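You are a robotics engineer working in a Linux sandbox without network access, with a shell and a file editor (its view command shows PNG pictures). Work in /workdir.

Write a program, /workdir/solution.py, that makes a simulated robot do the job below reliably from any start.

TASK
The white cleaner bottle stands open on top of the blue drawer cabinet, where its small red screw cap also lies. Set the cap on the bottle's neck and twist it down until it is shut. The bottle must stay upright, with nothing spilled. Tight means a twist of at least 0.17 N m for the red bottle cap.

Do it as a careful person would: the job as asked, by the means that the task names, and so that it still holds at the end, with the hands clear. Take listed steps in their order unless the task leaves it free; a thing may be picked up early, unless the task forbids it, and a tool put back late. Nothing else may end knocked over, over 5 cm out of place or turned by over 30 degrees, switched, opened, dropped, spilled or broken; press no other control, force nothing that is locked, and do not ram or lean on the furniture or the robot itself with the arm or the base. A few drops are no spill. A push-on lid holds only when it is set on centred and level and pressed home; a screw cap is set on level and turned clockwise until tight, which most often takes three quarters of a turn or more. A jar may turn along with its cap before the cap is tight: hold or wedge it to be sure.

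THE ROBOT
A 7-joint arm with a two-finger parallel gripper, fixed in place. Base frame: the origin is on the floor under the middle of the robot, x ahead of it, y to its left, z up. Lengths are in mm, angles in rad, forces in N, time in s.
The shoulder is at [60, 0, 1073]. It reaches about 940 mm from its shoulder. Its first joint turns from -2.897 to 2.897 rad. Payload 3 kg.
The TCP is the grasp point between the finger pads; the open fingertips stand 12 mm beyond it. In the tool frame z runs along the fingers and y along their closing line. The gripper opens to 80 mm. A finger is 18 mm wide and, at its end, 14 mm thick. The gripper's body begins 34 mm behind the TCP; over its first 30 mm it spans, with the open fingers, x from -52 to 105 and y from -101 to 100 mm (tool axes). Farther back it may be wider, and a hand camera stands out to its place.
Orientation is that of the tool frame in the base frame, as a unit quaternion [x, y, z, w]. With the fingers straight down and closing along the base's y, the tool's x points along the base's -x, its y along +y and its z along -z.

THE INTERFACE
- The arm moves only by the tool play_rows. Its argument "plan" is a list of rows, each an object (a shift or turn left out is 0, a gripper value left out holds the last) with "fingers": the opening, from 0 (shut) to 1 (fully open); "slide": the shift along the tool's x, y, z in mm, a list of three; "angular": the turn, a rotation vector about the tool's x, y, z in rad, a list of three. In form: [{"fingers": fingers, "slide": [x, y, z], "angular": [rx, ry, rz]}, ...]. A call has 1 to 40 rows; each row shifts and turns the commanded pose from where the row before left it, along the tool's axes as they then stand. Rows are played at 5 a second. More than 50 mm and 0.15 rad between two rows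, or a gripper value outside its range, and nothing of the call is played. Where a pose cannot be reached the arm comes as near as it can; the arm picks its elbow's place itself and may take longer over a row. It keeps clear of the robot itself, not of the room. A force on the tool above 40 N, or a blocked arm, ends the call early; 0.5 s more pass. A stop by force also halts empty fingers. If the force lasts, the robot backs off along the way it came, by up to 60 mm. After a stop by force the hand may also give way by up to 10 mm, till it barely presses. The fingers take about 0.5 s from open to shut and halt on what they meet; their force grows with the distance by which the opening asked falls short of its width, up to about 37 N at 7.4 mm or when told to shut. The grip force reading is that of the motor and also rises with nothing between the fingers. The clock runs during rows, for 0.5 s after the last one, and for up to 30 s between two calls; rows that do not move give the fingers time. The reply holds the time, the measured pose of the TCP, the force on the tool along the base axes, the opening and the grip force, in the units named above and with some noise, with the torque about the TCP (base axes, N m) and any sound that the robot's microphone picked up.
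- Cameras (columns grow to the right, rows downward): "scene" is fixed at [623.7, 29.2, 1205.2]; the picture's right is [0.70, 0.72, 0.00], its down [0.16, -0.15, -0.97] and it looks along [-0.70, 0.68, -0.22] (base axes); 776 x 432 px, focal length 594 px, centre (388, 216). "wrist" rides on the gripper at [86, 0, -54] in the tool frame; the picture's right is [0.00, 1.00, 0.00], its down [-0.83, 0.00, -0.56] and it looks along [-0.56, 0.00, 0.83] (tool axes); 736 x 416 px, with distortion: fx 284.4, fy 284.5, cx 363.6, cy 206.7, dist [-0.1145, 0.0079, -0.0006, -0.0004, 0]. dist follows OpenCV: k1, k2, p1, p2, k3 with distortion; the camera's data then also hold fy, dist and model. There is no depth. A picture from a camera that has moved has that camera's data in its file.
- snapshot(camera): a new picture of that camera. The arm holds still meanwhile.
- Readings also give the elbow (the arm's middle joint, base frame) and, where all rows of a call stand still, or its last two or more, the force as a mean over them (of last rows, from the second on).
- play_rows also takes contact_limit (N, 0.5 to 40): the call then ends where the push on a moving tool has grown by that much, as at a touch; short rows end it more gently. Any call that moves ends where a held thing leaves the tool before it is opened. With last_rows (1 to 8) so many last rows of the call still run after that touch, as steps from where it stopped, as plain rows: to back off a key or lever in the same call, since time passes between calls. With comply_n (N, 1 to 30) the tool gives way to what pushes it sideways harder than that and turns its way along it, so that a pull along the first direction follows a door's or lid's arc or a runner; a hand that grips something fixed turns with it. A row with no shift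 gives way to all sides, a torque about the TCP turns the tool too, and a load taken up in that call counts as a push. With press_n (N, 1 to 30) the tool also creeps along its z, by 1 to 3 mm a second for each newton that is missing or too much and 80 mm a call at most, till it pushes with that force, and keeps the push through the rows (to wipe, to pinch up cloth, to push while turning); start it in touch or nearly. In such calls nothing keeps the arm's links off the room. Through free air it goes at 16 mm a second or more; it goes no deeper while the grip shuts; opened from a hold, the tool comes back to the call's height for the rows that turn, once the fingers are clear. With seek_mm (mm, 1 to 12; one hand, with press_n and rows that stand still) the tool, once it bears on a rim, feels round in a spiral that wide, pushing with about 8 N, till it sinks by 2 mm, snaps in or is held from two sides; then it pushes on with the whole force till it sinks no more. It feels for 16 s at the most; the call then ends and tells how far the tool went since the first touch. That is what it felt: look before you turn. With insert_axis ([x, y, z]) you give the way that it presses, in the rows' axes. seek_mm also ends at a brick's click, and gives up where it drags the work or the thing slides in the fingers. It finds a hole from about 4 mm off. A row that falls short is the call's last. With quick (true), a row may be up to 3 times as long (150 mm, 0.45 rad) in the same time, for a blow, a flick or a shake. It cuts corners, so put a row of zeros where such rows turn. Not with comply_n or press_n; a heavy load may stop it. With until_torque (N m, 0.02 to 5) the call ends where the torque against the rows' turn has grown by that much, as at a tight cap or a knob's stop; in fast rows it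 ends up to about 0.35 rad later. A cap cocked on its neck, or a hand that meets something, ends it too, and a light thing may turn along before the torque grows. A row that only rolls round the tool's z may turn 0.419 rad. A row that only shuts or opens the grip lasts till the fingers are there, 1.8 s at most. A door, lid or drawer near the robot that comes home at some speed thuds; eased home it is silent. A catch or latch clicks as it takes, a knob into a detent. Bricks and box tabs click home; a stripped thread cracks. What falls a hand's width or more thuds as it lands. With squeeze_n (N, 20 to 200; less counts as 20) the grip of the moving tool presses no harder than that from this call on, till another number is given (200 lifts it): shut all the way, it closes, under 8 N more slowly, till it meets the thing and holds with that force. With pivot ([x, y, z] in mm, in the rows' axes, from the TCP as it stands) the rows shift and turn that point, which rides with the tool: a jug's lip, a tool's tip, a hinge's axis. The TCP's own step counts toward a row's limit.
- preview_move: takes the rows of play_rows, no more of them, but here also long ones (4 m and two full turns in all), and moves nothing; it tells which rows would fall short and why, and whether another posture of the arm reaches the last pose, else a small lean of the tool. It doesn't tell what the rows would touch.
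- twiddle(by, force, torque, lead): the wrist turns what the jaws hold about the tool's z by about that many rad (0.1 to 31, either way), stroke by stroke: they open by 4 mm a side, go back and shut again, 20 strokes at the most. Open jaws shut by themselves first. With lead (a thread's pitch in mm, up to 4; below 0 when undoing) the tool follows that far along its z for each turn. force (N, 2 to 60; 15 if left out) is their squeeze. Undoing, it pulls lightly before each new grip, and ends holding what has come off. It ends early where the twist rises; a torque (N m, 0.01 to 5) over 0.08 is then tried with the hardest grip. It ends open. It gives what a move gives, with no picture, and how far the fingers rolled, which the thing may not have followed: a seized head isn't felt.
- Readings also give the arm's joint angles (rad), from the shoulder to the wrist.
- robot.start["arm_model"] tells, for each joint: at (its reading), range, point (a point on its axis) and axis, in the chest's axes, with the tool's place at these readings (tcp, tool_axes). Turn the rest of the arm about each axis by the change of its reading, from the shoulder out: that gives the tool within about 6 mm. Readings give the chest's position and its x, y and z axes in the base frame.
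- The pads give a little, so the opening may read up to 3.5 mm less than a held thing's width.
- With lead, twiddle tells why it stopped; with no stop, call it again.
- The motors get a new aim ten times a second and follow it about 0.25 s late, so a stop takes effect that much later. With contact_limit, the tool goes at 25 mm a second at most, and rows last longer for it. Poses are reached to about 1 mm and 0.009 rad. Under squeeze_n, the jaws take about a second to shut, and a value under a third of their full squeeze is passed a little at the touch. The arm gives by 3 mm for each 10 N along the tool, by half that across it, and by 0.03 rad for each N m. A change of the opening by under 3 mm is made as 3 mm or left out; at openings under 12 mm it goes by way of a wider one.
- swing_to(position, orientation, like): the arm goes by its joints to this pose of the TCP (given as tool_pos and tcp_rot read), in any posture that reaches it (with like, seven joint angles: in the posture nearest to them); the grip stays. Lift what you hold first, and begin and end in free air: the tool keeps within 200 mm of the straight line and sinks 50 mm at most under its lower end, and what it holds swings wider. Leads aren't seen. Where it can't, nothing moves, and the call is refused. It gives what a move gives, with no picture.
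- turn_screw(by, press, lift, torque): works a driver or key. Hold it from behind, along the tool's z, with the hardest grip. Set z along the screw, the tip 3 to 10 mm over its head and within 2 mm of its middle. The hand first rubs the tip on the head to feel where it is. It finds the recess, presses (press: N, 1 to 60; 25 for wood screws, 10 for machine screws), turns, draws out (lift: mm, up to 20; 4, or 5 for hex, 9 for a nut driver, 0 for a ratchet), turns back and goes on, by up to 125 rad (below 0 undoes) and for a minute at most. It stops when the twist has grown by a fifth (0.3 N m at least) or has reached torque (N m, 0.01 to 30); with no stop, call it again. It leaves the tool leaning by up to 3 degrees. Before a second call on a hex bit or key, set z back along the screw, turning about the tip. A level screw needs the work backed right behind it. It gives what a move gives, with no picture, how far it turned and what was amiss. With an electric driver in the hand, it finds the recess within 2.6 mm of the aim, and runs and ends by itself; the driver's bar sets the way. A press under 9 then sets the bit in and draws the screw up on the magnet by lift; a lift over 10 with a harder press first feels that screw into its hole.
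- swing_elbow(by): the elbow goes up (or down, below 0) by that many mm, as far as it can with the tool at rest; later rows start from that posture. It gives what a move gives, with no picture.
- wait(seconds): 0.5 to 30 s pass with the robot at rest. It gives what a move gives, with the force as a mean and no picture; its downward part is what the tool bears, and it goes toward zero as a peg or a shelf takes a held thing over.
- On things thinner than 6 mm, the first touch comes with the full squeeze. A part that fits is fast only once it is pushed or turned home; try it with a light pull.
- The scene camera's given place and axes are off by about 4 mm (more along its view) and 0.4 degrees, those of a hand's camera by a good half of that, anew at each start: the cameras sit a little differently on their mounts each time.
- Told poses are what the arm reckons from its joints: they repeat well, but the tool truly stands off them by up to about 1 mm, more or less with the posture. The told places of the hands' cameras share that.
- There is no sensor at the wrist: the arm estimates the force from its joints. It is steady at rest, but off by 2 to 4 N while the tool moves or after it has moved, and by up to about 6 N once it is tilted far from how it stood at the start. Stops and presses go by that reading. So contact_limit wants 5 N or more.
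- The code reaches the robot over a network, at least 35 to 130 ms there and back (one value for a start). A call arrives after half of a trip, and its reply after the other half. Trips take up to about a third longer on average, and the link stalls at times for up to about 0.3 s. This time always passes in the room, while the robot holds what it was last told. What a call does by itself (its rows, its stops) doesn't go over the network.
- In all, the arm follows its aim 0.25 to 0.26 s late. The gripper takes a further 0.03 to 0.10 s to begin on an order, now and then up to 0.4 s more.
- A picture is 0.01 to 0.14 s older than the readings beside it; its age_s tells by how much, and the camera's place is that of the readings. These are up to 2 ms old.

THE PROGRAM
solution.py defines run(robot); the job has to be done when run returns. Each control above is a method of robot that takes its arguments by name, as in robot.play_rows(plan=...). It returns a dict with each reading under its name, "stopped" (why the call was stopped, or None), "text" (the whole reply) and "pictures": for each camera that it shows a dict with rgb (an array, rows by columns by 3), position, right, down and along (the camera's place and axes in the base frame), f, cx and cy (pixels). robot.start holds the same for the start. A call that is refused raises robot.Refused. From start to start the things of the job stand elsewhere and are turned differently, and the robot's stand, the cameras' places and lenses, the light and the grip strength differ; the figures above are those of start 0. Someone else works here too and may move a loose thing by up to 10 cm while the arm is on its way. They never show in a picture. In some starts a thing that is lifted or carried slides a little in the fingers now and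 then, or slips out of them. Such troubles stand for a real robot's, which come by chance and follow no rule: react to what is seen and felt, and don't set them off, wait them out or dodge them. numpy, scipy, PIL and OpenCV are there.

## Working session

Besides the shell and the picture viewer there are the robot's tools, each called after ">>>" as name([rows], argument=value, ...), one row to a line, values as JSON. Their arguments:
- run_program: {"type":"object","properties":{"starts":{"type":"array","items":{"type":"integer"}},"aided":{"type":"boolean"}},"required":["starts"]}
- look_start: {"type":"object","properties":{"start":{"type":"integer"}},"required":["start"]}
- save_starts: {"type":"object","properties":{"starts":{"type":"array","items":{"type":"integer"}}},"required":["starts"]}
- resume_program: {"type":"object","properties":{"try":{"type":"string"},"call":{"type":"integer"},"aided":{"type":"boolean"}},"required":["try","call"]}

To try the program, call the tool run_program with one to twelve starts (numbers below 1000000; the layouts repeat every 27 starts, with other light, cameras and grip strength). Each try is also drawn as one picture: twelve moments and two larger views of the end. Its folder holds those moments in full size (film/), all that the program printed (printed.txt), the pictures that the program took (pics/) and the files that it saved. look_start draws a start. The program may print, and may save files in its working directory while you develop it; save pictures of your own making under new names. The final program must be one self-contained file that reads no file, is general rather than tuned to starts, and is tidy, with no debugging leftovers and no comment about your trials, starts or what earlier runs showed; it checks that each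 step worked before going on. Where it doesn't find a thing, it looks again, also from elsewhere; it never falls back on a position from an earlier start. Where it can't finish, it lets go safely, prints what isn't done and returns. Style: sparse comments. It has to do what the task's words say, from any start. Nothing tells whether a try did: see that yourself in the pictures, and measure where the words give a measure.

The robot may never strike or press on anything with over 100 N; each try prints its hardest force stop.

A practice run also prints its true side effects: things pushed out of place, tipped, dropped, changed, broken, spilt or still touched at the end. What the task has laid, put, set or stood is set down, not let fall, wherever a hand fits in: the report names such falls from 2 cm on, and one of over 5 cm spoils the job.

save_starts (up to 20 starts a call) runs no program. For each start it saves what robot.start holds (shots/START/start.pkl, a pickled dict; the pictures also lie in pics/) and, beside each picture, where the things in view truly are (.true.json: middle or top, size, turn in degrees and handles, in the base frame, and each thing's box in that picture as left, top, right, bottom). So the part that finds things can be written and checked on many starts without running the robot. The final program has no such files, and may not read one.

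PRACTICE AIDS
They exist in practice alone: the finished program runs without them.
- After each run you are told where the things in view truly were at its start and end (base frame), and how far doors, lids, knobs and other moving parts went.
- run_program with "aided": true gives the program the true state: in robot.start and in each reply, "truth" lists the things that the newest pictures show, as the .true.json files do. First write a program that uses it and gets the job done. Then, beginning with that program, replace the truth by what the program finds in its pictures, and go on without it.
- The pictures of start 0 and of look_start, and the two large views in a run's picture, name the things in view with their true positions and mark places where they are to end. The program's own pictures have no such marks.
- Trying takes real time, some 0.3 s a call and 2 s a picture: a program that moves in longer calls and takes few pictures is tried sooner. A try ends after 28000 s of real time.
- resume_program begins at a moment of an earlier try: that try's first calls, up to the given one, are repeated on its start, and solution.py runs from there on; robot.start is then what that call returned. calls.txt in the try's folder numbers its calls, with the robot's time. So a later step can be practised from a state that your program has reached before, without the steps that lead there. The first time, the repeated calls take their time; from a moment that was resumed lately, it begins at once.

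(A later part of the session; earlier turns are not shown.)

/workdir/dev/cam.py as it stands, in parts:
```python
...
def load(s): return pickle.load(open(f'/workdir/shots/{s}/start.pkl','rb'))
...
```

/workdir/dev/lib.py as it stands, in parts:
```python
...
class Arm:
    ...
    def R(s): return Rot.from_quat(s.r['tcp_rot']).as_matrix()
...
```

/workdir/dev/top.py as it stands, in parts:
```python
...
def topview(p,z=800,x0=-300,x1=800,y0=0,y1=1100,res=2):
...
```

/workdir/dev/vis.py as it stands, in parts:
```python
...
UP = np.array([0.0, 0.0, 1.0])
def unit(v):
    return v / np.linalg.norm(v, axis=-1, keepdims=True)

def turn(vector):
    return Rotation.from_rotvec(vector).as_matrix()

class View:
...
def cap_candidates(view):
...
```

```bash
cd /workdir; cat runs/011_start12/pics/003_wrist.json | tr -d ' \n' | head -c 700; echo; cat > dev/p_arm.py <<'E'


def azimuth(point):
    """Bearing from the shoulder, with the cut on the side away from the mast."""
    angle = np.arctan2(point[1] - SHOULDER[1], point[0] - SHOULDER[0])
    return (angle + np.pi / 2) % (2 * np.pi) - np.pi / 2


def bearing(angle):
    return np.array([np.cos(angle), np.sin(angle), 0.0])


def yaw_for(point, wrist):
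    """Yaw that puts the last joint near `wrist`; at 0 the camera is on the robot's side."""
    return azimuth(point) + np.pi - wrist


def attitude(yaw, tilt=0.0):
    """Fingers down, closing line level; a positive tilt raises the camera."""
    return turn(yaw * UP) @ np.diag([1.0, -1.0, -1.0]) @ turn([0.0, tilt, 0.0])


class Arm:
    """Poses are (place, yaw, tilt); the yaw is unwrapped, so it also tells the way round."""

    def __init__(self, robot):
        self.robot = robot
        self.state = robot.start

    @property
    def place(self):
        return np.array(self.state["tool_pos"], float)

    @property
    def axes(self):
        return Rotation.from_quat(self.state["tcp_rot"]).as_matrix()

    @property
    def pose(self):
        axes = self.axes
        yaw = np.arctan2(axes[0, 1], -axes[1, 1])
        near = yaw_for(self.place, self.state["joint angles"][6])
        return self.place, near + (yaw - near + np.pi) % (2 * np.pi) - np.pi, np.arcsin(axes[2, 0])

    def rows(self, poses, step=35.0, swing=0.13):
        rows, last, axes = [], self.pose, self.axes
        for pose in poses:
            shift = pose[0] - last[0]
            angle = np.hypot(pose[1] - last[1], pose[2] - last[2])
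            count = int(max(np.linalg.norm(shift) / step, angle / swing)) + 1
            for part in np.arange(1, count + 1) / count:
                after = attitude(last[1] + part * (pose[1] - last[1]), last[2] + part * (pose[2] - last[2]))
                rows.append({"slide": (shift / count @ axes).tolist(),
                             "angular": Rotation.from_matrix(axes.T @ after).as_rotvec().tolist()})
                axes = after
            last = pose
        return rows

    def play(self, rows, **options):
        """Returns whether all rows ran in full."""
        for first in range(0, len(rows), 40):
            self.state = self.robot.play_rows(plan=rows[first:first + 40], **options)
            if self.state["stopped"] or "out of reach" in self.state["text"]:
                return False
        return True

    def move(self, *poses, step=35.0, **options):
        return self.play(self.rows(poses, step) + [{}], **options)

    def can_reach(self, *poses):
        return "would fall short" not in self.robot.preview_move(plan=self.rows(poses, 200.0, 0.8))

    def leave_mast(self):
        """If the forearm lies behind the robot's mast, takes the hand round the mast's inner side."""
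        elbow, wrist = np.array(self.robot.start["arm_model"]["point"])[3:5, :2]
        along, offset = unit(wrist - elbow), MAST - elbow
        if along @ offset > 0 and along[0] * offset[1] - along[1] * offset[0] < 55:
            self.move(*[(np.r_[MAST, 1190] + 190 * bearing(angle), 3.7, 0.0)
                        for angle in np.radians(np.arange(135, 391, 22.5))])
E
cat > dev/e10.py <<'E'
SHOULDER = np.array([60.0, 0.0, 1073.0]); MAST = np.array([-150.0, 170.0])
def run(robot):
    a = Arm(robot)
    c = sorted([(e + (1 if k < 90 else 0), p) for v in robot.start['pictures'].values() for e, p, k in cap_candidates(View(v))], key=lambda i: i[0])[0][1]
    a.leave_mast()
    p = np.r_[(SHOULDER + 380 * bearing(azimuth(c)))[:2], 1200]
    ok = [a.move((p, a.pose[1], 0))]
    for w in (0.7, 0, -0.7):
        ok.append(a.move((p, yaw_for(p, w), 0))); robot.snapshot(camera='wrist')
    print(ok, a.state['joint angles'], list(a.state.get('pictures', {})))
E
cat dev/vis.py dev/p_arm.py dev/e10.py > solution.py
```

```text
{"position":[158.1,304.1,1253.9],"right":[-0.3827,0.9239,0.0003],"down":[0.7651,0.3168,0.5606],"along":[0.5178,0.2147,-0.8281],"f":284.4,"cx":363.6,"cy":206.7,"fy":284.5,"dist":[-0.1145,0.0079,-0.0006,-0.0004,0],"model":"radial","age_s":0.077}
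```

>>> run_program(starts=[108,109,110,111,112,113,114,115,116])

```text
start 108: the program ran to its end; ended at 7 s after 7 calls; force stops 0; side effects: none; picture: runs/016_start108/film.png
truly, at the start (base frame, mm): cleaner bottle middle [71.0, 594.0, 874.0], turned -27.0 degrees; blue wiping cloth middle [242.0, 482.0, 801.0], its own corners [[116.0, 360.0, 801.0], [355.0, 355.0, 802.0], [362.0, 597.0, 801.0], [123.0, 601.0, 801.0]], 100% lying open
truly, at the end (base frame, mm): cleaner bottle middle [71.0, 594.0, 874.0], turned -27.0 degrees; blue wiping cloth middle [242.0, 482.0, 801.0], its own corners [[116.0, 360.0, 801.0], [355.0, 355.0, 802.0], [362.0, 597.0, 801.0], [123.0, 601.0, 801.0]], 100% lying open
[True, True, True, True] [1.726, -0.609, -0.339, 2.285, -0.192, 1.438, -0.508] []

start 109: the program ran to its end; ended at 9 s after 7 calls; force stops 0; side effects: none; picture: runs/016_start109/film.png
truly, at the start (base frame, mm): cleaner bottle middle [45.0, 755.0, 874.0], turned -135.0 degrees; red bottle cap middle [153.0, 670.0, 808.0], turned 0.0 degrees; blue wiping cloth middle [242.0, 482.0, 801.0], its own corners [[116.0, 360.0, 801.0], [355.0, 355.0, 802.0], [362.0, 597.0, 801.0], [123.0, 601.0, 801.0]], 100% lying open; sponge middle [-140.0, 580.0, 736.0]; tub lid middle [-140.0, 750.0, 776.0], turned 0.0 degrees; steel dish middle [273.0, 770.0, 825.0], turned 0.0 degrees; parts tub middle [-140.0, 750.0, 749.0], turned 0.0 degrees
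truly, at the end (base frame, mm): cleaner bottle middle [45.0, 755.0, 874.0], turned -135.0 degrees; blue wiping cloth middle [242.0, 482.0, 801.0], its own corners [[116.0, 360.0, 801.0], [355.0, 355.0, 802.0], [362.0, 597.0, 801.0], [123.0, 601.0, 801.0]], 100% lying open
[True, True, True, True] [2.026, -0.635, -0.424, 2.281, -0.25, 1.457, -0.452] []

start 110: the program ran to its end; ended at 9 s after 7 calls; force stops 0; side effects: none; picture: runs/016_start110/film.png
truly, at the start (base frame, mm): cleaner bottle middle [203.0, 692.0, 874.0], turned -136.0 degrees; sponge middle [-140.0, 580.0, 736.0]
truly, at the end (base frame, mm): cleaner bottle middle [203.0, 692.0, 874.0], turned -136.0 degrees; blue wiping cloth middle [242.0, 482.0, 801.0], its own corners [[116.0, 360.0, 801.0], [355.0, 355.0, 802.0], [362.0, 597.0, 801.0], [123.0, 601.0, 801.0]], 100% lying open
[True, True, True, True] [1.883, -0.593, -0.281, 2.286, -0.154, 1.435, -0.546] []

start 111: the program ran to its end; ended at 8 s after 7 calls; force stops 0; side effects: none; picture: runs/016_start111/film.png
truly, at the start (base frame, mm): cleaner bottle middle [135.0, 754.0, 874.0], turned -147.0 degrees; blue wiping cloth middle [292.0, 482.0, 801.0], its own corners [[166.0, 360.0, 801.0], [405.0, 355.0, 802.0], [412.0, 597.0, 801.0], [173.0, 601.0, 801.0]], 100% lying open; red bottle cap middle [117.0, 670.0, 808.0], turned 0.0 degrees
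truly, at the end (base frame, mm): cleaner bottle middle [135.0, 754.0, 874.0], turned -147.0 degrees
[True, True, True, True] [1.813, -0.585, -0.253, 2.285, -0.141, 1.433, -0.56] []

start 112: the program ran to its end; ended at 8 s after 7 calls; force stops 0; side effects: none; picture: runs/016_start112/film.png
truly, at the start (base frame, mm): cleaner bottle middle [461.0, 665.0, 874.0], turned 94.0 degrees; blue wiping cloth middle [292.0, 532.0, 801.0], its own corners [[166.0, 410.0, 801.0], [405.0, 405.0, 802.0], [412.0, 647.0, 801.0], [173.0, 651.0, 801.0]], 100% lying open
truly, at the end (base frame, mm): cleaner bottle middle [461.0, 665.0, 874.0], turned 94.0 degrees; blue wiping cloth middle [292.0, 532.0, 801.0], its own corners [[166.0, 410.0, 801.0], [405.0, 405.0, 802.0], [412.0, 647.0, 801.0], [173.0, 651.0, 801.0]], 100% lying open
[True, True, True, True] [1.71, -0.62, -0.37, 2.288, -0.216, 1.44, -0.489] []

start 113: the program ran to its end; ended at 9 s after 7 calls; force stops 0; side effects: none; picture: runs/016_start113/film.png
truly, at the start (base frame, mm): cleaner bottle middle [233.0, 717.0, 874.0], turned 64.0 degrees
truly, at the end (base frame, mm): cleaner bottle middle [233.0, 717.0, 874.0], turned 64.0 degrees
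[True, True, True, True] [1.395, -0.567, 0.037, 2.29, 0.024, 1.419, -0.724] []

start 114: the program ran to its end; ended at 8 s after 7 calls; force stops 0; side effects: none; picture: runs/016_start114/film.png
truly, at the start (base frame, mm): cleaner bottle middle [18.0, 820.0, 874.0], turned 132.0 degrees
truly, at the end (base frame, mm): cleaner bottle middle [18.0, 820.0, 874.0], turned 132.0 degrees
[True, True, True, True] [1.546, -0.571, -0.017, 2.293, -0.01, 1.414, -0.684] []

start 115: the program ran to its end; ended at 8 s after 7 calls; force stops 0; side effects: none; picture: runs/016_start115/film.png
truly, at the start (base frame, mm): cleaner bottle middle [26.0, 685.0, 874.0], turned 126.0 degrees; sponge middle [-140.0, 580.0, 736.0]
truly, at the end (base frame, mm): cleaner bottle middle [26.0, 685.0, 874.0], turned 126.0 degrees; blue wiping cloth middle [242.0, 482.0, 801.0], its own corners [[116.0, 360.0, 801.0], [355.0, 355.0, 802.0], [362.0, 597.0, 801.0], [123.0, 601.0, 801.0]], 100% lying open
[True, True, True, True] [1.644, -0.595, -0.297, 2.285, -0.157, 1.436, -0.543] []

start 116: the program ran to its end; ended at 7 s after 7 calls; force stops 0; side effects: none; picture: runs/016_start116/film.png
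truly, at the start (base frame, mm): cleaner bottle middle [239.0, 758.0, 874.0], turned -155.0 degrees; blue wiping cloth middle [292.0, 482.0, 801.0], its own corners [[166.0, 360.0, 801.0], [405.0, 355.0, 802.0], [412.0, 597.0, 801.0], [173.0, 601.0, 801.0]], 100% lying open
truly, at the end (base frame, mm): cleaner bottle middle [239.0, 758.0, 874.0], turned -155.0 degrees; blue wiping cloth middle [292.0, 482.0, 801.0], its own corners [[166.0, 360.0, 801.0], [405.0, 355.0, 802.0], [412.0, 597.0, 801.0], [173.0, 601.0, 801.0]], 100% lying open
[True, True, True, True] [1.628, -0.6, -0.319, 2.285, -0.178, 1.438, -0.524] []
```

>>> run_program(starts=[117,118,119,120,121,122,123,124,125], aided=true)

```text
start 117: the program ran to its end; ended at 8 s after 7 calls; force stops 0; side effects: none; picture: runs/017_start117/film.png
truly, at the start (base frame, mm): cleaner bottle middle [287.0, 745.0, 874.0], turned -122.0 degrees; blue wiping cloth middle [242.0, 482.0, 801.0], its own corners [[116.0, 360.0, 801.0], [355.0, 355.0, 802.0], [362.0, 597.0, 801.0], [123.0, 601.0, 801.0]], 100% lying open; red bottle cap middle [100.0, 743.0, 808.0], turned 0.0 degrees
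truly, at the end (base frame, mm): cleaner bottle middle [287.0, 745.0, 874.0], turned -122.0 degrees; blue wiping cloth middle [242.0, 482.0, 801.0], its own corners [[116.0, 360.0, 801.0], [355.0, 355.0, 802.0], [362.0, 597.0, 801.0], [123.0, 601.0, 801.0]], 100% lying open
[True, True, True, True] [1.864, -0.593, -0.262, 2.29, -0.152, 1.428, -0.55] []

start 118: the program ran to its end; ended at 9 s after 7 calls; force stops 0; side effects: none; picture: runs/017_start118/film.png
truly, at the start (base frame, mm): cleaner bottle middle [174.0, 719.0, 874.0], turned 135.0 degrees
truly, at the end (base frame, mm): cleaner bottle middle [174.0, 719.0, 874.0], turned 135.0 degrees; blue wiping cloth middle [292.0, 482.0, 801.0], its own corners [[166.0, 360.0, 801.0], [405.0, 355.0, 802.0], [412.0, 597.0, 801.0], [173.0, 601.0, 801.0]], 100% lying open
[True, True, True, True] [1.925, -0.684, -0.531, 2.279, -0.328, 1.478, -0.38] []

start 119: the program ran to its end; ended at 8 s after 7 calls; force stops 0; side effects: none; picture: runs/017_start119/film.png
truly, at the start (base frame, mm): cleaner bottle middle [107.0, 738.0, 874.0], turned 1.0 degrees; blue wiping cloth middle [342.0, 482.0, 801.0], its own corners [[216.0, 360.0, 801.0], [455.0, 355.0, 802.0], [462.0, 597.0, 801.0], [223.0, 601.0, 801.0]], 100% lying open
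truly, at the end (base frame, mm): cleaner bottle middle [107.0, 738.0, 874.0], turned 1.0 degrees
[True, True, True, True] [1.738, -0.59, -0.258, 2.286, -0.145, 1.431, -0.557] []

start 120: the program ran to its end; ended at 7 s after 7 calls; force stops 0; side effects: none; picture: runs/017_start120/film.png
truly, at the start (base frame, mm): cleaner bottle middle [425.0, 402.0, 874.0], turned -147.0 degrees; steel dish middle [396.0, 509.0, 825.0], turned -135.0 degrees
truly, at the end (base frame, mm): cleaner bottle middle [425.0, 402.0, 874.0], turned -147.0 degrees; steel dish middle [396.0, 509.0, 825.0], turned -135.0 degrees
[True, True, True, True] [1.229, -0.571, -0.108, 2.286, -0.059, 1.426, -0.639] []

start 121: the program ran to its end; ended at 9 s after 7 calls; force stops 0; side effects: none; picture: runs/017_start121/film.png
truly, at the start (base frame, mm): cleaner bottle middle [205.0, 734.0, 874.0], turned 85.0 degrees; sponge middle [-90.0, 580.0, 736.0]
truly, at the end (base frame, mm): cleaner bottle middle [205.0, 734.0, 874.0], turned 85.0 degrees; blue wiping cloth middle [292.0, 482.0, 801.0], its own corners [[166.0, 360.0, 801.0], [405.0, 355.0, 802.0], [412.0, 597.0, 801.0], [173.0, 601.0, 801.0]], 100% lying open
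[True, True, True, True] [1.724, -0.62, -0.38, 2.283, -0.218, 1.449, -0.485] []

start 122: the program ran to its end; ended at 9 s after 7 calls; force stops 0; side effects: none; picture: runs/017_start122/film.png
truly, at the start (base frame, mm): cleaner bottle middle [241.0, 650.0, 874.0], turned 179.0 degrees; blue wiping cloth middle [242.0, 482.0, 801.0], its own corners [[116.0, 360.0, 801.0], [355.0, 355.0, 802.0], [362.0, 597.0, 801.0], [123.0, 601.0, 801.0]], 100% lying open
truly, at the end (base frame, mm): cleaner bottle middle [241.0, 650.0, 874.0], turned 179.0 degrees; blue wiping cloth middle [242.0, 482.0, 801.0], its own corners [[116.0, 360.0, 801.0], [355.0, 355.0, 802.0], [362.0, 597.0, 801.0], [123.0, 601.0, 801.0]], 100% lying open
[True, True, True, True] [1.459, -0.569, -0.016, 2.292, -0.01, 1.417, -0.689] []

start 123: the program ran to its end; ended at 8 s after 7 calls; force stops 0; side effects: none; picture: runs/017_start123/film.png
truly, at the start (base frame, mm): cleaner bottle middle [90.0, 643.0, 874.0], turned -4.0 degrees; blue wiping cloth middle [242.0, 482.0, 801.0], its own corners [[116.0, 360.0, 801.0], [355.0, 355.0, 802.0], [362.0, 597.0, 801.0], [123.0, 601.0, 801.0]], 100% lying open; red bottle cap middle [224.0, 670.0, 808.0], turned 0.0 degrees; steel dish middle [344.0, 770.0, 825.0], turned 0.0 degrees
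truly, at the end (base frame, mm): cleaner bottle middle [90.0, 643.0, 874.0], turned -4.0 degrees; blue wiping cloth middle [242.0, 482.0, 801.0], its own corners [[116.0, 360.0, 801.0], [355.0, 355.0, 802.0], [362.0, 597.0, 801.0], [123.0, 601.0, 801.0]], 100% lying open
[True, True, True, True] [1.749, -0.602, -0.311, 2.286, -0.178, 1.436, -0.52] []

start 124: the program ran to its end; ended at 8 s after 7 calls; force stops 0; side effects: none; picture: runs/017_start124/film.png
truly, at the start (base frame, mm): cleaner bottle middle [147.0, 683.0, 874.0], turned 103.0 degrees; blue wiping cloth middle [292.0, 482.0, 801.0], its own corners [[166.0, 360.0, 801.0], [405.0, 355.0, 802.0], [412.0, 597.0, 801.0], [173.0, 601.0, 801.0]], 100% lying open
truly, at the end (base frame, mm): cleaner bottle middle [147.0, 683.0, 874.0], turned 103.0 degrees; blue wiping cloth middle [292.0, 482.0, 801.0], its own corners [[166.0, 360.0, 801.0], [405.0, 355.0, 802.0], [412.0, 597.0, 801.0], [173.0, 601.0, 801.0]], 100% lying open
[True, True, True, True] [1.333, -0.565, -0.056, 2.288, -0.03, 1.424, -0.672] []

start 125: the program ran to its end; ended at 8 s after 7 calls; force stops 0; side effects: none; picture: runs/017_start125/film.png
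truly, at the start (base frame, mm): cleaner bottle middle [144.0, 703.0, 874.0], turned 95.0 degrees; blue wiping cloth middle [292.0, 482.0, 801.0], its own corners [[166.0, 360.0, 801.0], [405.0, 355.0, 802.0], [412.0, 597.0, 801.0], [173.0, 601.0, 801.0]], 100% lying open; red bottle cap middle [203.0, 670.0, 808.0], turned 0.0 degrees
truly, at the end (base frame, mm): cleaner bottle middle [144.0, 703.0, 874.0], turned 95.0 degrees; blue wiping cloth middle [292.0, 482.0, 801.0], its own corners [[166.0, 360.0, 801.0], [405.0, 355.0, 802.0], [412.0, 597.0, 801.0], [173.0, 601.0, 801.0]], 100% lying open
[True, True, True, True] [1.513, -0.569, -0.117, 2.288, -0.061, 1.424, -0.637] []
```

>>> run_program(starts=[126,127,128,129,130,131,132,133,134], aided=true)

```text
start 126: the program ran to its end; ended at 8 s after 7 calls; force stops 0; side effects: none; picture: runs/018_start126/film.png
truly, at the start (base frame, mm): cleaner bottle middle [209.0, 735.0, 874.0], turned 12.0 degrees; blue wiping cloth middle [342.0, 482.0, 801.0], its own corners [[216.0, 360.0, 801.0], [455.0, 355.0, 802.0], [462.0, 597.0, 801.0], [223.0, 601.0, 801.0]], 100% lying open; red bottle cap middle [300.0, 670.0, 808.0], turned 0.0 degrees; top cabinet drawer middle [340.0, 474.0, 670.0], slid to 0.0 (shut 0.0, open 420.0)
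truly, at the end (base frame, mm): cleaner bottle middle [209.0, 735.0, 874.0], turned 12.0 degrees; blue wiping cloth middle [342.0, 482.0, 801.0], its own corners [[216.0, 360.0, 801.0], [455.0, 355.0, 802.0], [462.0, 597.0, 801.0], [223.0, 601.0, 801.0]], 100% lying open
truly, parts that move: top cabinet drawer slides from 0 (shut) to 420 (open) mm: 0 at the start, 0 to 0 on the way, 0 at the end
[True, True, True, True] [1.543, -0.59, -0.246, 2.29, -0.138, 1.426, -0.564] []

start 127: the program ran to its end; ended at 9 s after 7 calls; force stops 0; side effects: none; picture: runs/018_start127/film.png
truly, at the start (base frame, mm): cleaner bottle middle [236.0, 736.0, 874.0], turned 121.0 degrees; sponge middle [-90.0, 630.0, 736.0]; job card middle [-270.0, 640.0, 720.0], turned -3.0 degrees
truly, at the end (base frame, mm): cleaner bottle middle [236.0, 736.0, 874.0], turned 121.0 degrees
[True, True, True, True] [2.468, -0.819, -0.702, 2.258, -0.485, 1.567, -0.213] []

start 128: the program ran to its end; ended at 9 s after 7 calls; force stops 0; side effects: none; picture: runs/018_start128/film.png
truly, at the start (base frame, mm): cleaner bottle middle [242.0, 693.0, 874.0], turned 146.0 degrees; sponge middle [-140.0, 580.0, 736.0]
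truly, at the end (base frame, mm): cleaner bottle middle [242.0, 693.0, 874.0], turned 146.0 degrees; blue wiping cloth middle [242.0, 482.0, 801.0], its own corners [[116.0, 360.0, 801.0], [355.0, 355.0, 802.0], [362.0, 597.0, 801.0], [123.0, 601.0, 801.0]], 100% lying open
[True, True, True, True] [1.997, -0.62, -0.361, 2.288, -0.213, 1.442, -0.496] []

start 129: the program ran to its end; ended at 8 s after 7 calls; force stops 0; side effects: none; picture: runs/018_start129/film.png
truly, at the start (base frame, mm): cleaner bottle middle [74.0, 779.0, 874.0], turned 29.0 degrees; blue wiping cloth middle [242.0, 482.0, 801.0], its own corners [[116.0, 360.0, 801.0], [355.0, 355.0, 802.0], [362.0, 597.0, 801.0], [123.0, 601.0, 801.0]], 100% lying open; red bottle cap middle [68.0, 670.0, 808.0], turned 0.0 degrees; top cabinet drawer middle [240.0, 474.0, 670.0], slid to 0.0 (shut 0.0, open 420.0)
truly, at the end (base frame, mm): cleaner bottle middle [74.0, 779.0, 874.0], turned 29.0 degrees; blue wiping cloth middle [242.0, 482.0, 801.0], its own corners [[116.0, 360.0, 801.0], [355.0, 355.0, 802.0], [362.0, 597.0, 801.0], [123.0, 601.0, 801.0]], 100% lying open
truly, parts that move: top cabinet drawer slides from 0 (shut) to 420 (open) mm: 0 at the start, 0 to 0 on the way, 0 at the end
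[True, True, True, True] [1.841, -0.583, -0.218, 2.288, -0.117, 1.429, -0.581] []

start 130: the program ran to its end; ended at 8 s after 7 calls; force stops 0; side effects: none; picture: runs/018_start130/film.png
truly, at the start (base frame, mm): cleaner bottle middle [59.0, 769.0, 874.0], turned -157.0 degrees
truly, at the end (base frame, mm): cleaner bottle middle [59.0, 769.0, 874.0], turned -157.0 degrees
[True, True, True, True] [1.395, -0.567, 0.072, 2.29, 0.038, 1.421, -0.738] []

start 131: the program ran to its end; ended at 8 s after 7 calls; force stops 0; side effects: none; picture: runs/018_start131/film.png
truly, at the start (base frame, mm): cleaner bottle middle [317.0, 702.0, 874.0], turned 91.0 degrees; blue wiping cloth middle [342.0, 482.0, 801.0], its own corners [[216.0, 360.0, 801.0], [455.0, 355.0, 802.0], [462.0, 597.0, 801.0], [223.0, 601.0, 801.0]], 100% lying open
truly, at the end (base frame, mm): cleaner bottle middle [317.0, 702.0, 874.0], turned 91.0 degrees
[True, True, True, True] [1.691, -0.588, -0.232, 2.292, -0.129, 1.424, -0.572] []

start 132: the program ran to its end; ended at 9 s after 7 calls; force stops 0; side effects: none; picture: runs/018_start132/film.png
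truly, at the start (base frame, mm): cleaner bottle middle [337.0, 383.0, 874.0], turned -168.0 degrees
truly, at the end (base frame, mm): cleaner bottle middle [337.0, 383.0, 874.0], turned -168.0 degrees; steel dish middle [293.0, 477.0, 825.0], turned -135.0 degrees
[True, True, True, True] [0.981, -0.579, 0.166, 2.292, 0.093, 1.419, -0.796] []

start 133: the program ran to its end; ended at 8 s after 7 calls; force stops 0; side effects: none; picture: runs/018_start133/film.png
truly, at the start (base frame, mm): cleaner bottle middle [120.0, 721.0, 874.0], turned 154.0 degrees; blue wiping cloth middle [292.0, 482.0, 801.0], its own corners [[166.0, 360.0, 801.0], [405.0, 355.0, 802.0], [412.0, 597.0, 801.0], [173.0, 601.0, 801.0]], 100% lying open
truly, at the end (base frame, mm): cleaner bottle middle [120.0, 721.0, 874.0], turned 154.0 degrees; blue wiping cloth middle [292.0, 482.0, 801.0], its own corners [[166.0, 360.0, 801.0], [405.0, 355.0, 802.0], [412.0, 597.0, 801.0], [173.0, 601.0, 801.0]], 100% lying open
[True, True, True, True] [1.251, -0.564, 0.051, 2.286, 0.021, 1.422, -0.721] []

start 134: the program ran to its end; ended at 8 s after 7 calls; force stops 0; side effects: none; picture: runs/018_start134/film.png
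truly, at the start (base frame, mm): cleaner bottle middle [216.0, 797.0, 874.0], turned 1.0 degrees; blue wiping cloth middle [242.0, 532.0, 801.0], its own corners [[116.0, 410.0, 801.0], [355.0, 405.0, 802.0], [362.0, 647.0, 801.0], [123.0, 651.0, 801.0]], 100% lying open
truly, at the end (base frame, mm): cleaner bottle middle [216.0, 797.0, 874.0], turned 1.0 degrees; blue wiping cloth middle [242.0, 532.0, 801.0], its own corners [[116.0, 410.0, 801.0], [355.0, 405.0, 802.0], [362.0, 647.0, 801.0], [123.0, 651.0, 801.0]], 100% lying open
[True, True, True, True] [1.555, -0.572, -0.134, 2.288, -0.075, 1.424, -0.625] []
```

```bash
cd /workdir; cat > dev/data.py <<'E'
import glob, json, cv2, numpy as np, pickle, re
def pic(path):
    p=json.load(open(path[:-4]+'.json')); p['rgb']=cv2.imread(path)[:,:,::-1].copy(); return p
def pics(run, cam='wrist'):
    return [pic(f) for f in sorted(glob.glob(f'{run}/pics/*_{cam}.png'))]
def over(s):
    return pics(glob.glob(f'/workdir/runs/01[678]_start{s}')[0])[1:4]
def layout_truth(l):
    T={}
    for s in (l,l+27):
        for f in glob.glob(f'/workdir/shots/{s}/pics/*.true.json'):
            for t in json.load(open(f))['things']: T[t['name']]=t
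    for f in glob.glob(f'/workdir/runs/01[78]_start{l+108}/pics/*.true.json'):
        for t in json.load(open(f))['things']: T[t['name']]=t
    return T
E
python - <<'E'
import sys; sys.path.insert(0,'dev')
from data import *; from top import topview
ims=[]
for s in (108,109,112,114,117,119,122,127,129,130,131,134):
    P=over(s); ims.append(topview(P[1],800,-250,750,150,1150,res=3))
cv2.imwrite('dev/v.png',np.vstack([np.hstack(ims[i:i+4]) for i in (0,4,8)]))
for l in range(27):
    T=layout_truth(l); print(l,[(k[:6],T[k]['centre'][:2]) for k in ('cleaner bottle','red bottle cap','steel dish','blue wiping cloth') if k in T])
E
```

```text
0 [('cleane', [71.0, 594.0]), ('red bo', [261.0, 670.0]), ('blue w', [242.0, 482.0])]
1 [('cleane', [45.0, 755.0]), ('blue w', [242.0, 482.0])]
2 [('cleane', [203.0, 692.0]), ('blue w', [242.0, 482.0])]
3 [('cleane', [135.0, 754.0]), ('blue w', [292.0, 482.0])]
4 [('cleane', [461.0, 665.0]), ('blue w', [292.0, 532.0])]
5 [('cleane', [233.0, 717.0]), ('blue w', [342.0, 532.0])]
6 [('cleane', [18.0, 820.0]), ('red bo', [100.0, 789.0]), ('blue w', [242.0, 532.0])]
7 [('cleane', [26.0, 685.0])]
8 [('cleane', [239.0, 758.0]), ('blue w', [292.0, 482.0])]
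9 [('cleane', [287.0, 745.0])]
10 [('cleane', [174.0, 719.0]), ('blue w', [292.0, 482.0])]
11 [('cleane', [107.0, 738.0]), ('blue w', [342.0, 482.0])]
12 [('cleane', [425.0, 402.0]), ('steel ', [396.0, 509.0])]
13 [('cleane', [205.0, 734.0]), ('blue w', [292.0, 482.0])]
14 [('cleane', [241.0, 650.0]), ('blue w', [242.0, 482.0])]
15 [('cleane', [90.0, 643.0]), ('blue w', [242.0, 482.0])]
16 [('cleane', [147.0, 683.0])]
17 [('cleane', [144.0, 703.0])]
18 [('cleane', [209.0, 735.0])]
19 [('cleane', [236.0, 736.0]), ('blue w', [292.0, 532.0])]
20 [('cleane', [242.0, 693.0]), ('blue w', [242.0, 482.0])]
21 [('cleane', [74.0, 779.0]), ('red bo', [68.0, 670.0]), ('blue w', [242.0, 482.0])]
22 [('cleane', [59.0, 769.0]), ('red bo', [115.0, 670.0]), ('steel ', [235.0, 770.0]), ('blue w', [292.0, 482.0])]
23 [('cleane', [317.0, 702.0]), ('red bo', [200.0, 756.0]), ('blue w', [342.0, 482.0])]
24 [('cleane', [337.0, 383.0])]
25 [('cleane', [120.0, 721.0]), ('red bo', [228.0, 670.0]), ('steel ', [348.0, 770.0]), ('blue w', [292.0, 482.0])]
26 [('cleane', [216.0, 797.0])]
```

View /workdir/dev/v.png

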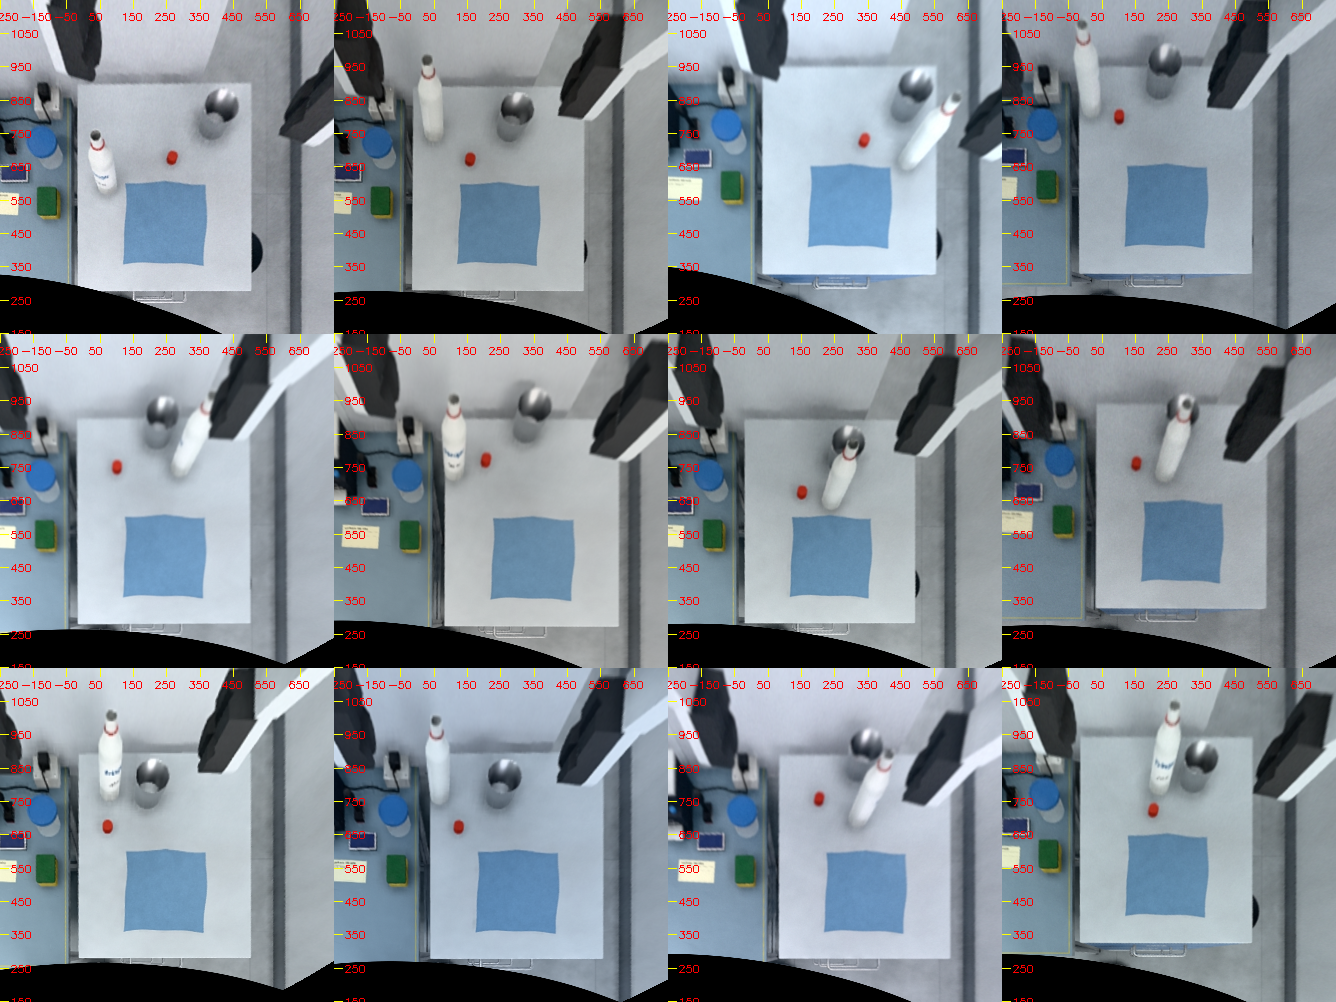

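```bash
cd /workdir; cat > dev/p_head.py <<'E'
"""Sets the red screw cap on the cleaner bottle and twists it tight. Lengths in mm, base frame."""
import itertools

import cv2
import numpy as np
from scipy import ndimage
from scipy.optimize import least_squares
from scipy.spatial.transform import Rotation

UP = np.array([0.0, 0.0, 1.0])
SHOULDER = np.array([60.0, 0.0, 1073.0])
MAST = np.array([-150.0, 170.0])

TOP = 800.0
CABINET = np.array([516.0, 616.0])
HOUSING = np.array([143.0, 363.0])  # its corner from the cabinet's middle; it runs left and back

# (radius, height) of the round things, and the level of their middles
CAP, CAP_LEVEL = (15.0, 16.0), TOP + 8
RING, RING_LEVEL = (14.8, 2.0), TOP + 131
BOTTLE = (28.0, 148.0)
DISH = (46.0, 50.0)


def unit(vector):
    return vector / np.linalg.norm(vector, axis=-1, keepdims=True)


def turn(vector):
    return Rotation.from_rotvec(vector).as_matrix()


def block(xs, ys, zs, spacing=9.0):
    """Points on the surface of a box."""
    axes = [np.linspace(low, high, int((high - low) / spacing) + 2) for low, high in (xs, ys, zs)]
    points = np.array(list(itertools.product(*axes)))
    return points[((points == points.min(0)) | (points == points.max(0))).any(1)]


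def circle(centre, axis, radius, count=72):
    u = unit(np.cross(axis, np.eye(3)[np.argmin(abs(axis))]))
    angles = np.linspace(0, 2 * np.pi, count, endpoint=False)[:, None]
    return centre + radius * (np.cos(angles) * u + np.sin(angles) * np.cross(axis, u))


def fingers(gap):
    """Outline points of the two fingers in the tool frame."""
    one = np.vstack([block((-10, 10), (0, 15), (-10, 12)), block((-11, 11), (8, 32), (-34, -26))]) + [0, gap / 2, 0]
    return one, one * [1, -1, 1]
E
cat > dev/p_vis.py <<'E'


class View:
    """A white-balanced picture. `mount` corrects the told camera pose: a shift and a turn in its axes."""

    def __init__(self, picture, mount):
        self.mount = mount
        self.focal = np.array([picture["f"], picture.get("fy", picture["f"])], float)
        self.middle = np.array([picture["cx"], picture["cy"]], float)
        self.dist = np.asarray(picture.get("dist", np.zeros(5)), float)
        self.told_place = np.asarray(picture["position"], float)
        axes = np.column_stack([picture["right"], picture["down"], picture["along"]])
        self.told_axes = Rotation.from_matrix(axes).as_matrix()
        rgb = np.array(picture["rgb"], np.float32)
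        pixels = rgb[::4, ::4].reshape(-1, 3)
        rgb *= 200.0 / np.median(pixels[pixels.min(1) >= np.percentile(pixels.min(1), 65)], 0)
        self.light = np.log(rgb.max(2) + 10)
        self.red = rgb[..., 0] - rgb[..., 1:].mean(2) - np.maximum(rgb[..., 1] - rgb[..., 2], 0)
        self.blue = rgb[..., 2] - rgb[..., 0]
        self.hidden = np.zeros(self.red.shape, np.uint8)

    def pose(self, mount=None):
        mount = self.mount if mount is None else mount
        return self.told_place + self.told_axes @ mount[:3], self.told_axes @ turn(mount[3:])

    def warp(self, xy):
        k1, k2, p1, p2, k3 = self.dist
        x, y = xy[..., 0], xy[..., 1]
        r2 = x * x + y * y
        gain = 1 + r2 * (k1 + r2 * (k2 + r2 * k3))
        return np.stack([x * gain + 2 * p1 * x * y + p2 * (r2 + 2 * x * x),
                         y * gain + p1 * (r2 + 2 * y * y) + 2 * p2 * x * y], -1)

    def project(self, points):
        place, axes = self.pose()
        local = (points - place) @ axes
        xy = local[..., :2] / np.maximum(local[..., 2:], 1e-3)
        return self.middle + self.focal * self.warp(xy / np.maximum(np.linalg.norm(xy, axis=-1, keepdims=True) / 2, 1))

    def rays(self, pixels):
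        seen = (pixels - self.middle) / self.focal
        xy = seen.copy()
        for _ in range(25):
            xy = np.clip(xy + seen - self.warp(xy), -2, 2)
        return np.concatenate([xy, np.ones_like(xy[..., :1])], -1)

    def mask(self, points, border):
        """The part of the picture that a convex thing covers."""
        hull = cv2.convexHull(self.project(points).round().astype(np.int32))
        covered = cv2.fillConvexPoly(np.zeros_like(self.hidden), hull, 1)
        return cv2.polylines(covered, [hull], True, 1, 2 * border)

    def sample(self, image, pixels, hidden=None):
        """Values at the pixels; NaN outside the picture and behind the hand."""
        image = np.where(self.hidden if hidden is None else hidden, np.nan, image)
        return ndimage.map_coordinates(image, [pixels[..., 1], pixels[..., 0]], order=1, cval=np.nan)


def grid(middle, angle, size, step, level):
    u, v = np.meshgrid(*[np.arange(-side / 2, side / 2 + 0.1, step) for side in size])
    return np.stack([u, v, np.zeros_like(u)], -1) @ turn(angle * UP).T + [middle[0], middle[1], level]


def mean_seen(layers):
    layers = np.array(layers)
    return np.nansum(layers, 0) / np.maximum(np.isfinite(layers).sum(0), 1)


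class Cabinet:
    """The cabinet's top, fitted as a bright rectangle round `inside`; the cloth marks its front."""

    def __init__(self, views, inside):
        step = 4.0
        points = grid(inside, 0.0, (1500, 1500), step, TOP)
        slopes = mean_seen([np.gradient(ndimage.gaussian_filter(view.sample(view.light, view.project(points)), 1.0))
                            for view in views]).astype(np.float32)
        slopes /= np.maximum(np.hypot(*slopes), 0.012)
        count = len(points)
        half_u, half_v = (CABINET / 2 / step).round().astype(int)
        centre = count // 2
        window = np.s_[centre - half_v:centre + half_v, centre - half_u:centre + half_u]
        self.score = -np.inf
        for degrees in range(180):
            matrix = cv2.getRotationMatrix2D((centre, centre), degrees, 1.0)
            along_y, along_x = (cv2.warpAffine(slope, matrix, (count, count)) for slope in slopes)
            cos, sin = matrix[0, :2]
            along_u, along_v = cos * along_x + sin * along_y, cos * along_y - sin * along_x
            sides = cv2.blur(along_u * abs(along_u), (3, 2 * half_v))
            ends = cv2.blur(along_v * abs(along_v), (2 * half_u, 3))
            score = (np.roll(sides, half_u, 1) - np.roll(sides, -half_u, 1)
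                     + np.roll(ends, half_v, 0) - np.roll(ends, -half_v, 0))[window] / 4
            if score.max() > self.score:
                row, column = np.unravel_index(score.argmax(), score.shape)
                self.score, self.angle = score.max(), np.radians(degrees)
                self.middle = points[centre, centre] + turn(self.angle * UP) @ [column - half_u, row - half_v, 0] * step
        top = self.grid(TOP, 8.0, -20)
        cloth = mean_seen([view.sample(view.blue, view.project(top)) > 40 for view in views])
        if cloth[len(top) // 2:].sum() > cloth[:len(top) // 2].sum():
            self.angle += np.pi
        self.axes = turn(self.angle * UP)

    def grid(self, level, step, margin):
        return grid(self.middle, self.angle, CABINET + 2 * margin, step, level)

    def local(self, points):
        return ((points - self.middle) @ self.axes)[..., :2]

    def housing_distance(self, points):
        outside = (self.local(points) - HOUSING) * [1, -1]
        return np.linalg.norm(np.maximum(outside, 0), axis=-1) + np.minimum(outside.max(-1), 0)


def spot(layers, points, step, bands):
    """Best place for a round pattern, given as weighted (inner, outer, weight) bands, and its score."""
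    reach = int(max(band[1] for band in bands) / step) + 1
    radius = np.hypot(*np.mgrid[-reach:reach + 1, -reach:reach + 1]) * step
    scores = []
    for layer in layers:
        seen, values = np.isfinite(layer).astype(np.float32), np.nan_to_num(layer).astype(np.float32)
        score = np.zeros_like(values)
        for inner, outer, weight in bands:
            kernel = ((radius >= inner) & (radius <= outer)).astype(np.float32)
            share, total = (cv2.filter2D(image, -1, kernel / kernel.sum()) for image in (seen, values))
            score += np.where(share > 0.5, weight * total / np.maximum(share, 0.5), np.nan)
        scores.append(score)
    score = mean_seen(scores)
    return points.reshape(-1, 3)[score.argmax()], score.max()


def spot_cap(views, points, step):
    layers = [np.clip(view.sample(view.red, view.project(points)), 0, 80) for view in views]
    return spot(layers, points, step, [(0, 14, 1), (26, 34, -1)])


def spot_ring(views, points, step, cap):
    layers = []
    for view in views:
        hidden = view.hidden | view.mask(rims(cap, UP, CAP), 5)
        layers.append(np.clip(view.sample(view.red, view.project(points), hidden), 0, 50))
    return spot(layers, points, step, [(11, 17, 1), (0, 7, -1), (22, 28, -1)])


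def spot_dish(views, points, step):
    layers = []
    for view in views:
        light = view.sample(view.light, view.project(points))
        level = np.nanpercentile(np.r_[light.ravel(), 0], 60)
        layers.append(np.clip(level - light, 0.1, 0.5))
    return spot(layers, points, step, [(0, 44, 1), (50, 64, -1)])


def rims(centre, axis, size):
    return np.vstack([circle(centre + side * size[1] / 2 * axis, axis, size[0]) for side in (-1, 1)])
E
cat > dev/t3.py <<'E'
import sys,time; sys.path.insert(0,'/workdir/dev')
from data import *
exec(open('/workdir/dev/p_head.py').read()+open('/workdir/dev/p_vis.py').read())
CAMAX=np.column_stack([[0,1,0],[-0.8286,0,-0.5599],[-0.5599,0,0.8286]])
def mk(p,gap=80,mount=None):
    v=View(p,np.zeros(6) if mount is None else mount); R=v.told_axes@CAMAX.T; t=v.told_place-R@[86,0,-54]
    for f in (*fingers(gap), block((-22,22),(-102,102),(-60,-34))): v.hidden|=v.mask(t+f@R.T,8)
    return v
if __name__=='__main__':
  ims=[]
  for s in range(108,135):
    V=[mk(p) for p in over(s)]; T=layout_truth(s-108); b=T['cleaner bottle']['centre']
    t0=time.time(); c=Cabinet(V,np.array(b)+[0,-20,0]); t1=time.time()
    cap,sc=spot_cap(V,c.grid(CAP_LEVEL,2,30),2)
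    ring,sr=spot_ring(V,c.grid(RING_LEVEL,2,30),2,cap)
    dish,sd=spot_dish(V,c.grid(TOP+50,4,30),4)
    ex=np.array([120,100,0])@c.axes.T
    print(s,'cab',c.middle[:2].round(),np.degrees(c.angle).round(),round(float(c.score),2),round(t1-t0,1),'cap',cap[:2].round(),round(float(sc)),'ring',(ring-b)[:2].round(),round(float(sr),1),'dish',(dish-cap-ex)[:2].round(),round(float(sd),2),'wall',c.housing_distance(ring).round(),c.housing_distance(cap).round())
    if s in(108,120):
        im=over(s)[1]['rgb'][:,:,::-1].copy(); im[V[1].hidden>0]//=2; ims.append(im)
  cv2.imwrite('/workdir/dev/v.png',np.hstack(ims))
E
python dev/t3.py
```

```text
108 cab [241. 588.] 0.0 0.98 0.7 cap [263. 672.] 79 ring [-2.  0.] 20.7 dish [-2. -2.] 0.23 wall 357.0 279.0
109 cab [240. 586.] 359.0 0.93 0.5 cap [156. 667.] 79 ring [ 4. -2.] 16.3 dish [-199. -515.] 0.25 wall 199.0 283.0
110 cab [237. 582.] 0.0 0.89 0.6 cap [ 99. 706.] 79 ring [ 0. -6.] 19.3 dish [-150. -562.] 0.28 wall 259.0 239.0
111 cab [289. 588.] 0.0 0.95 0.5 cap [119. 668.] 79 ring [ 2. -4.] 12.1 dish [-238.    2.] 0.22 wall 201.0 283.0
112 cab [295. 639.] 0.0 0.92 0.5 cap [335. 723.] 78 ring [6. 4.] 15.6 dish [-4. -6.] 0.23 wall 334.0 279.0
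113 cab [339. 639.] 0.0 0.98 0.5 cap [157. 721.] 79 ring [2. 2.] 19.7 dish [-226.  -28.] 0.18 wall 283.0 281.0
114 cab [240. 638.] 0.0 0.87 0.5 cap [100. 792.] 78 ring [-2.  4.] 15.1 dish [-268.  -76.] 0.21 wall 177.0 209.0
115 cab [240. 587.] 0.0 0.94 0.5 cap [276. 671.] 79 ring [-2.  2.] 21.5 dish [ 0. -2.] 0.23 wall 263.0 279.0
116 cab [289. 588.] 0.0 0.93 0.5 cap [313. 670.] 79 ring [ 0. -2.] 18.4 dish [-4. -8.] 0.22 wall 195.0 281.0
117 cab [241. 587.] 0.0 0.91 0.5 cap [ 99. 743.] 78 ring [-2.  4.] 15.3 dish [-154. -594.] 0.27 wall 201.0 207.0
118 cab [292. 585.] 0.0 0.97 0.5 cap [306. 667.] 78 ring [ 0. -2.] 11.8 dish [-2. -8.] 0.22 wall 231.0 281.0
119 cab [341. 584.] 0.0 0.93 0.5 cap [203. 766.] 76 ring [2. 4.] 14.6 dish [-270. -196.] 0.18 wall 205.0 181.0
120 cab [351. 709.] 225.0 0.94 0.5 cap [409. 657.] 77 ring [-2. -5.] 17.4 dish [-3.  3.] 0.26 wall 95.0 285.0
121 cab [295. 588.] 0.0 0.95 0.5 cap [311. 666.] 77 ring [ 4. -2.] 13.3 dish [-4. -4.] 0.23 wall 219.0 285.0
122 cab [235. 588.] 0.0 0.96 0.5 cap [151. 670.] 79 ring [-4.  0.] 17.8 dish [-188. -520.] 0.26 wall 301.0 281.0
123 cab [240. 589.] 0.0 0.99 0.5 cap [224. 669.] 79 ring [0. 0.] 18.9 dish [-244. -518.] 0.23 wall 309.0 283.0
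124 cab [289. 581.] 0.0 0.94 0.6 cap [265. 665.] 79 ring [ 0. -6.] 20.3 dish [-276. -522.] 0.24 wall 267.0 279.0
125 cab [290. 589.] 0.0 0.97 0.6 cap [204. 669.] 79 ring [0. 0.] 18.6 dish [-322.    6.] 0.22 wall 249.0 283.0
126 cab [339. 585.] 0.0 0.95 0.6 cap [299. 667.] 79 ring [ 0. -4.] 15.4 dish [-368.   -4.] 0.22 wall 217.0 281.0
127 cab [290. 634.] 0.0 0.91 0.6 cap [150. 756.] 78 ring [ 0. -4.] 16.0 dish [-268.  -48.] 0.22 wall 265.0 241.0
128 cab [244. 587.] 0.0 0.89 0.9 cap [102. 711.] 79 ring [ 2. -2.] 15.6 dish [-150. -562.] 0.25 wall 259.0 239.0
129 cab [244. 589.] 0.0 0.94 0.7 cap [ 70. 669.] 79 ring [ 2. -2.] 15.2 dish [-134. -518.] 0.25 wall 175.0 283.0
130 cab [297. 587.] 0.0 0.95 0.6 cap [121. 669.] 79 ring [ 4. -4.] 15.6 dish [-152. -520.] 0.21 wall 185.0 281.0
131 cab [339. 584.] 0.0 0.94 0.5 cap [201. 752.] 78 ring [-2. -4.] 12.9 dish [-270.  -94.] 0.22 wall 249.0 195.0
132 cab [285. 719.] 225.0 0.95 0.6 cap [312. 632.] 78 ring [ 3. -2.] 17.4 dish [ 0. -3.] 0.25 wall 102.0 283.0
133 cab [294. 583.] 0.0 0.96 0.7 cap [230. 665.] 77 ring [ 4. -6.] 11.5 dish [-224. -520.] 0.22 wall 231.0 281.0
134 cab [242. 635.] 0.0 0.95 0.5 cap [202. 719.] 78 ring [ 2. -2.] 14.1 dish [  0. -10.] 0.21 wall 203.0 279.0
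```

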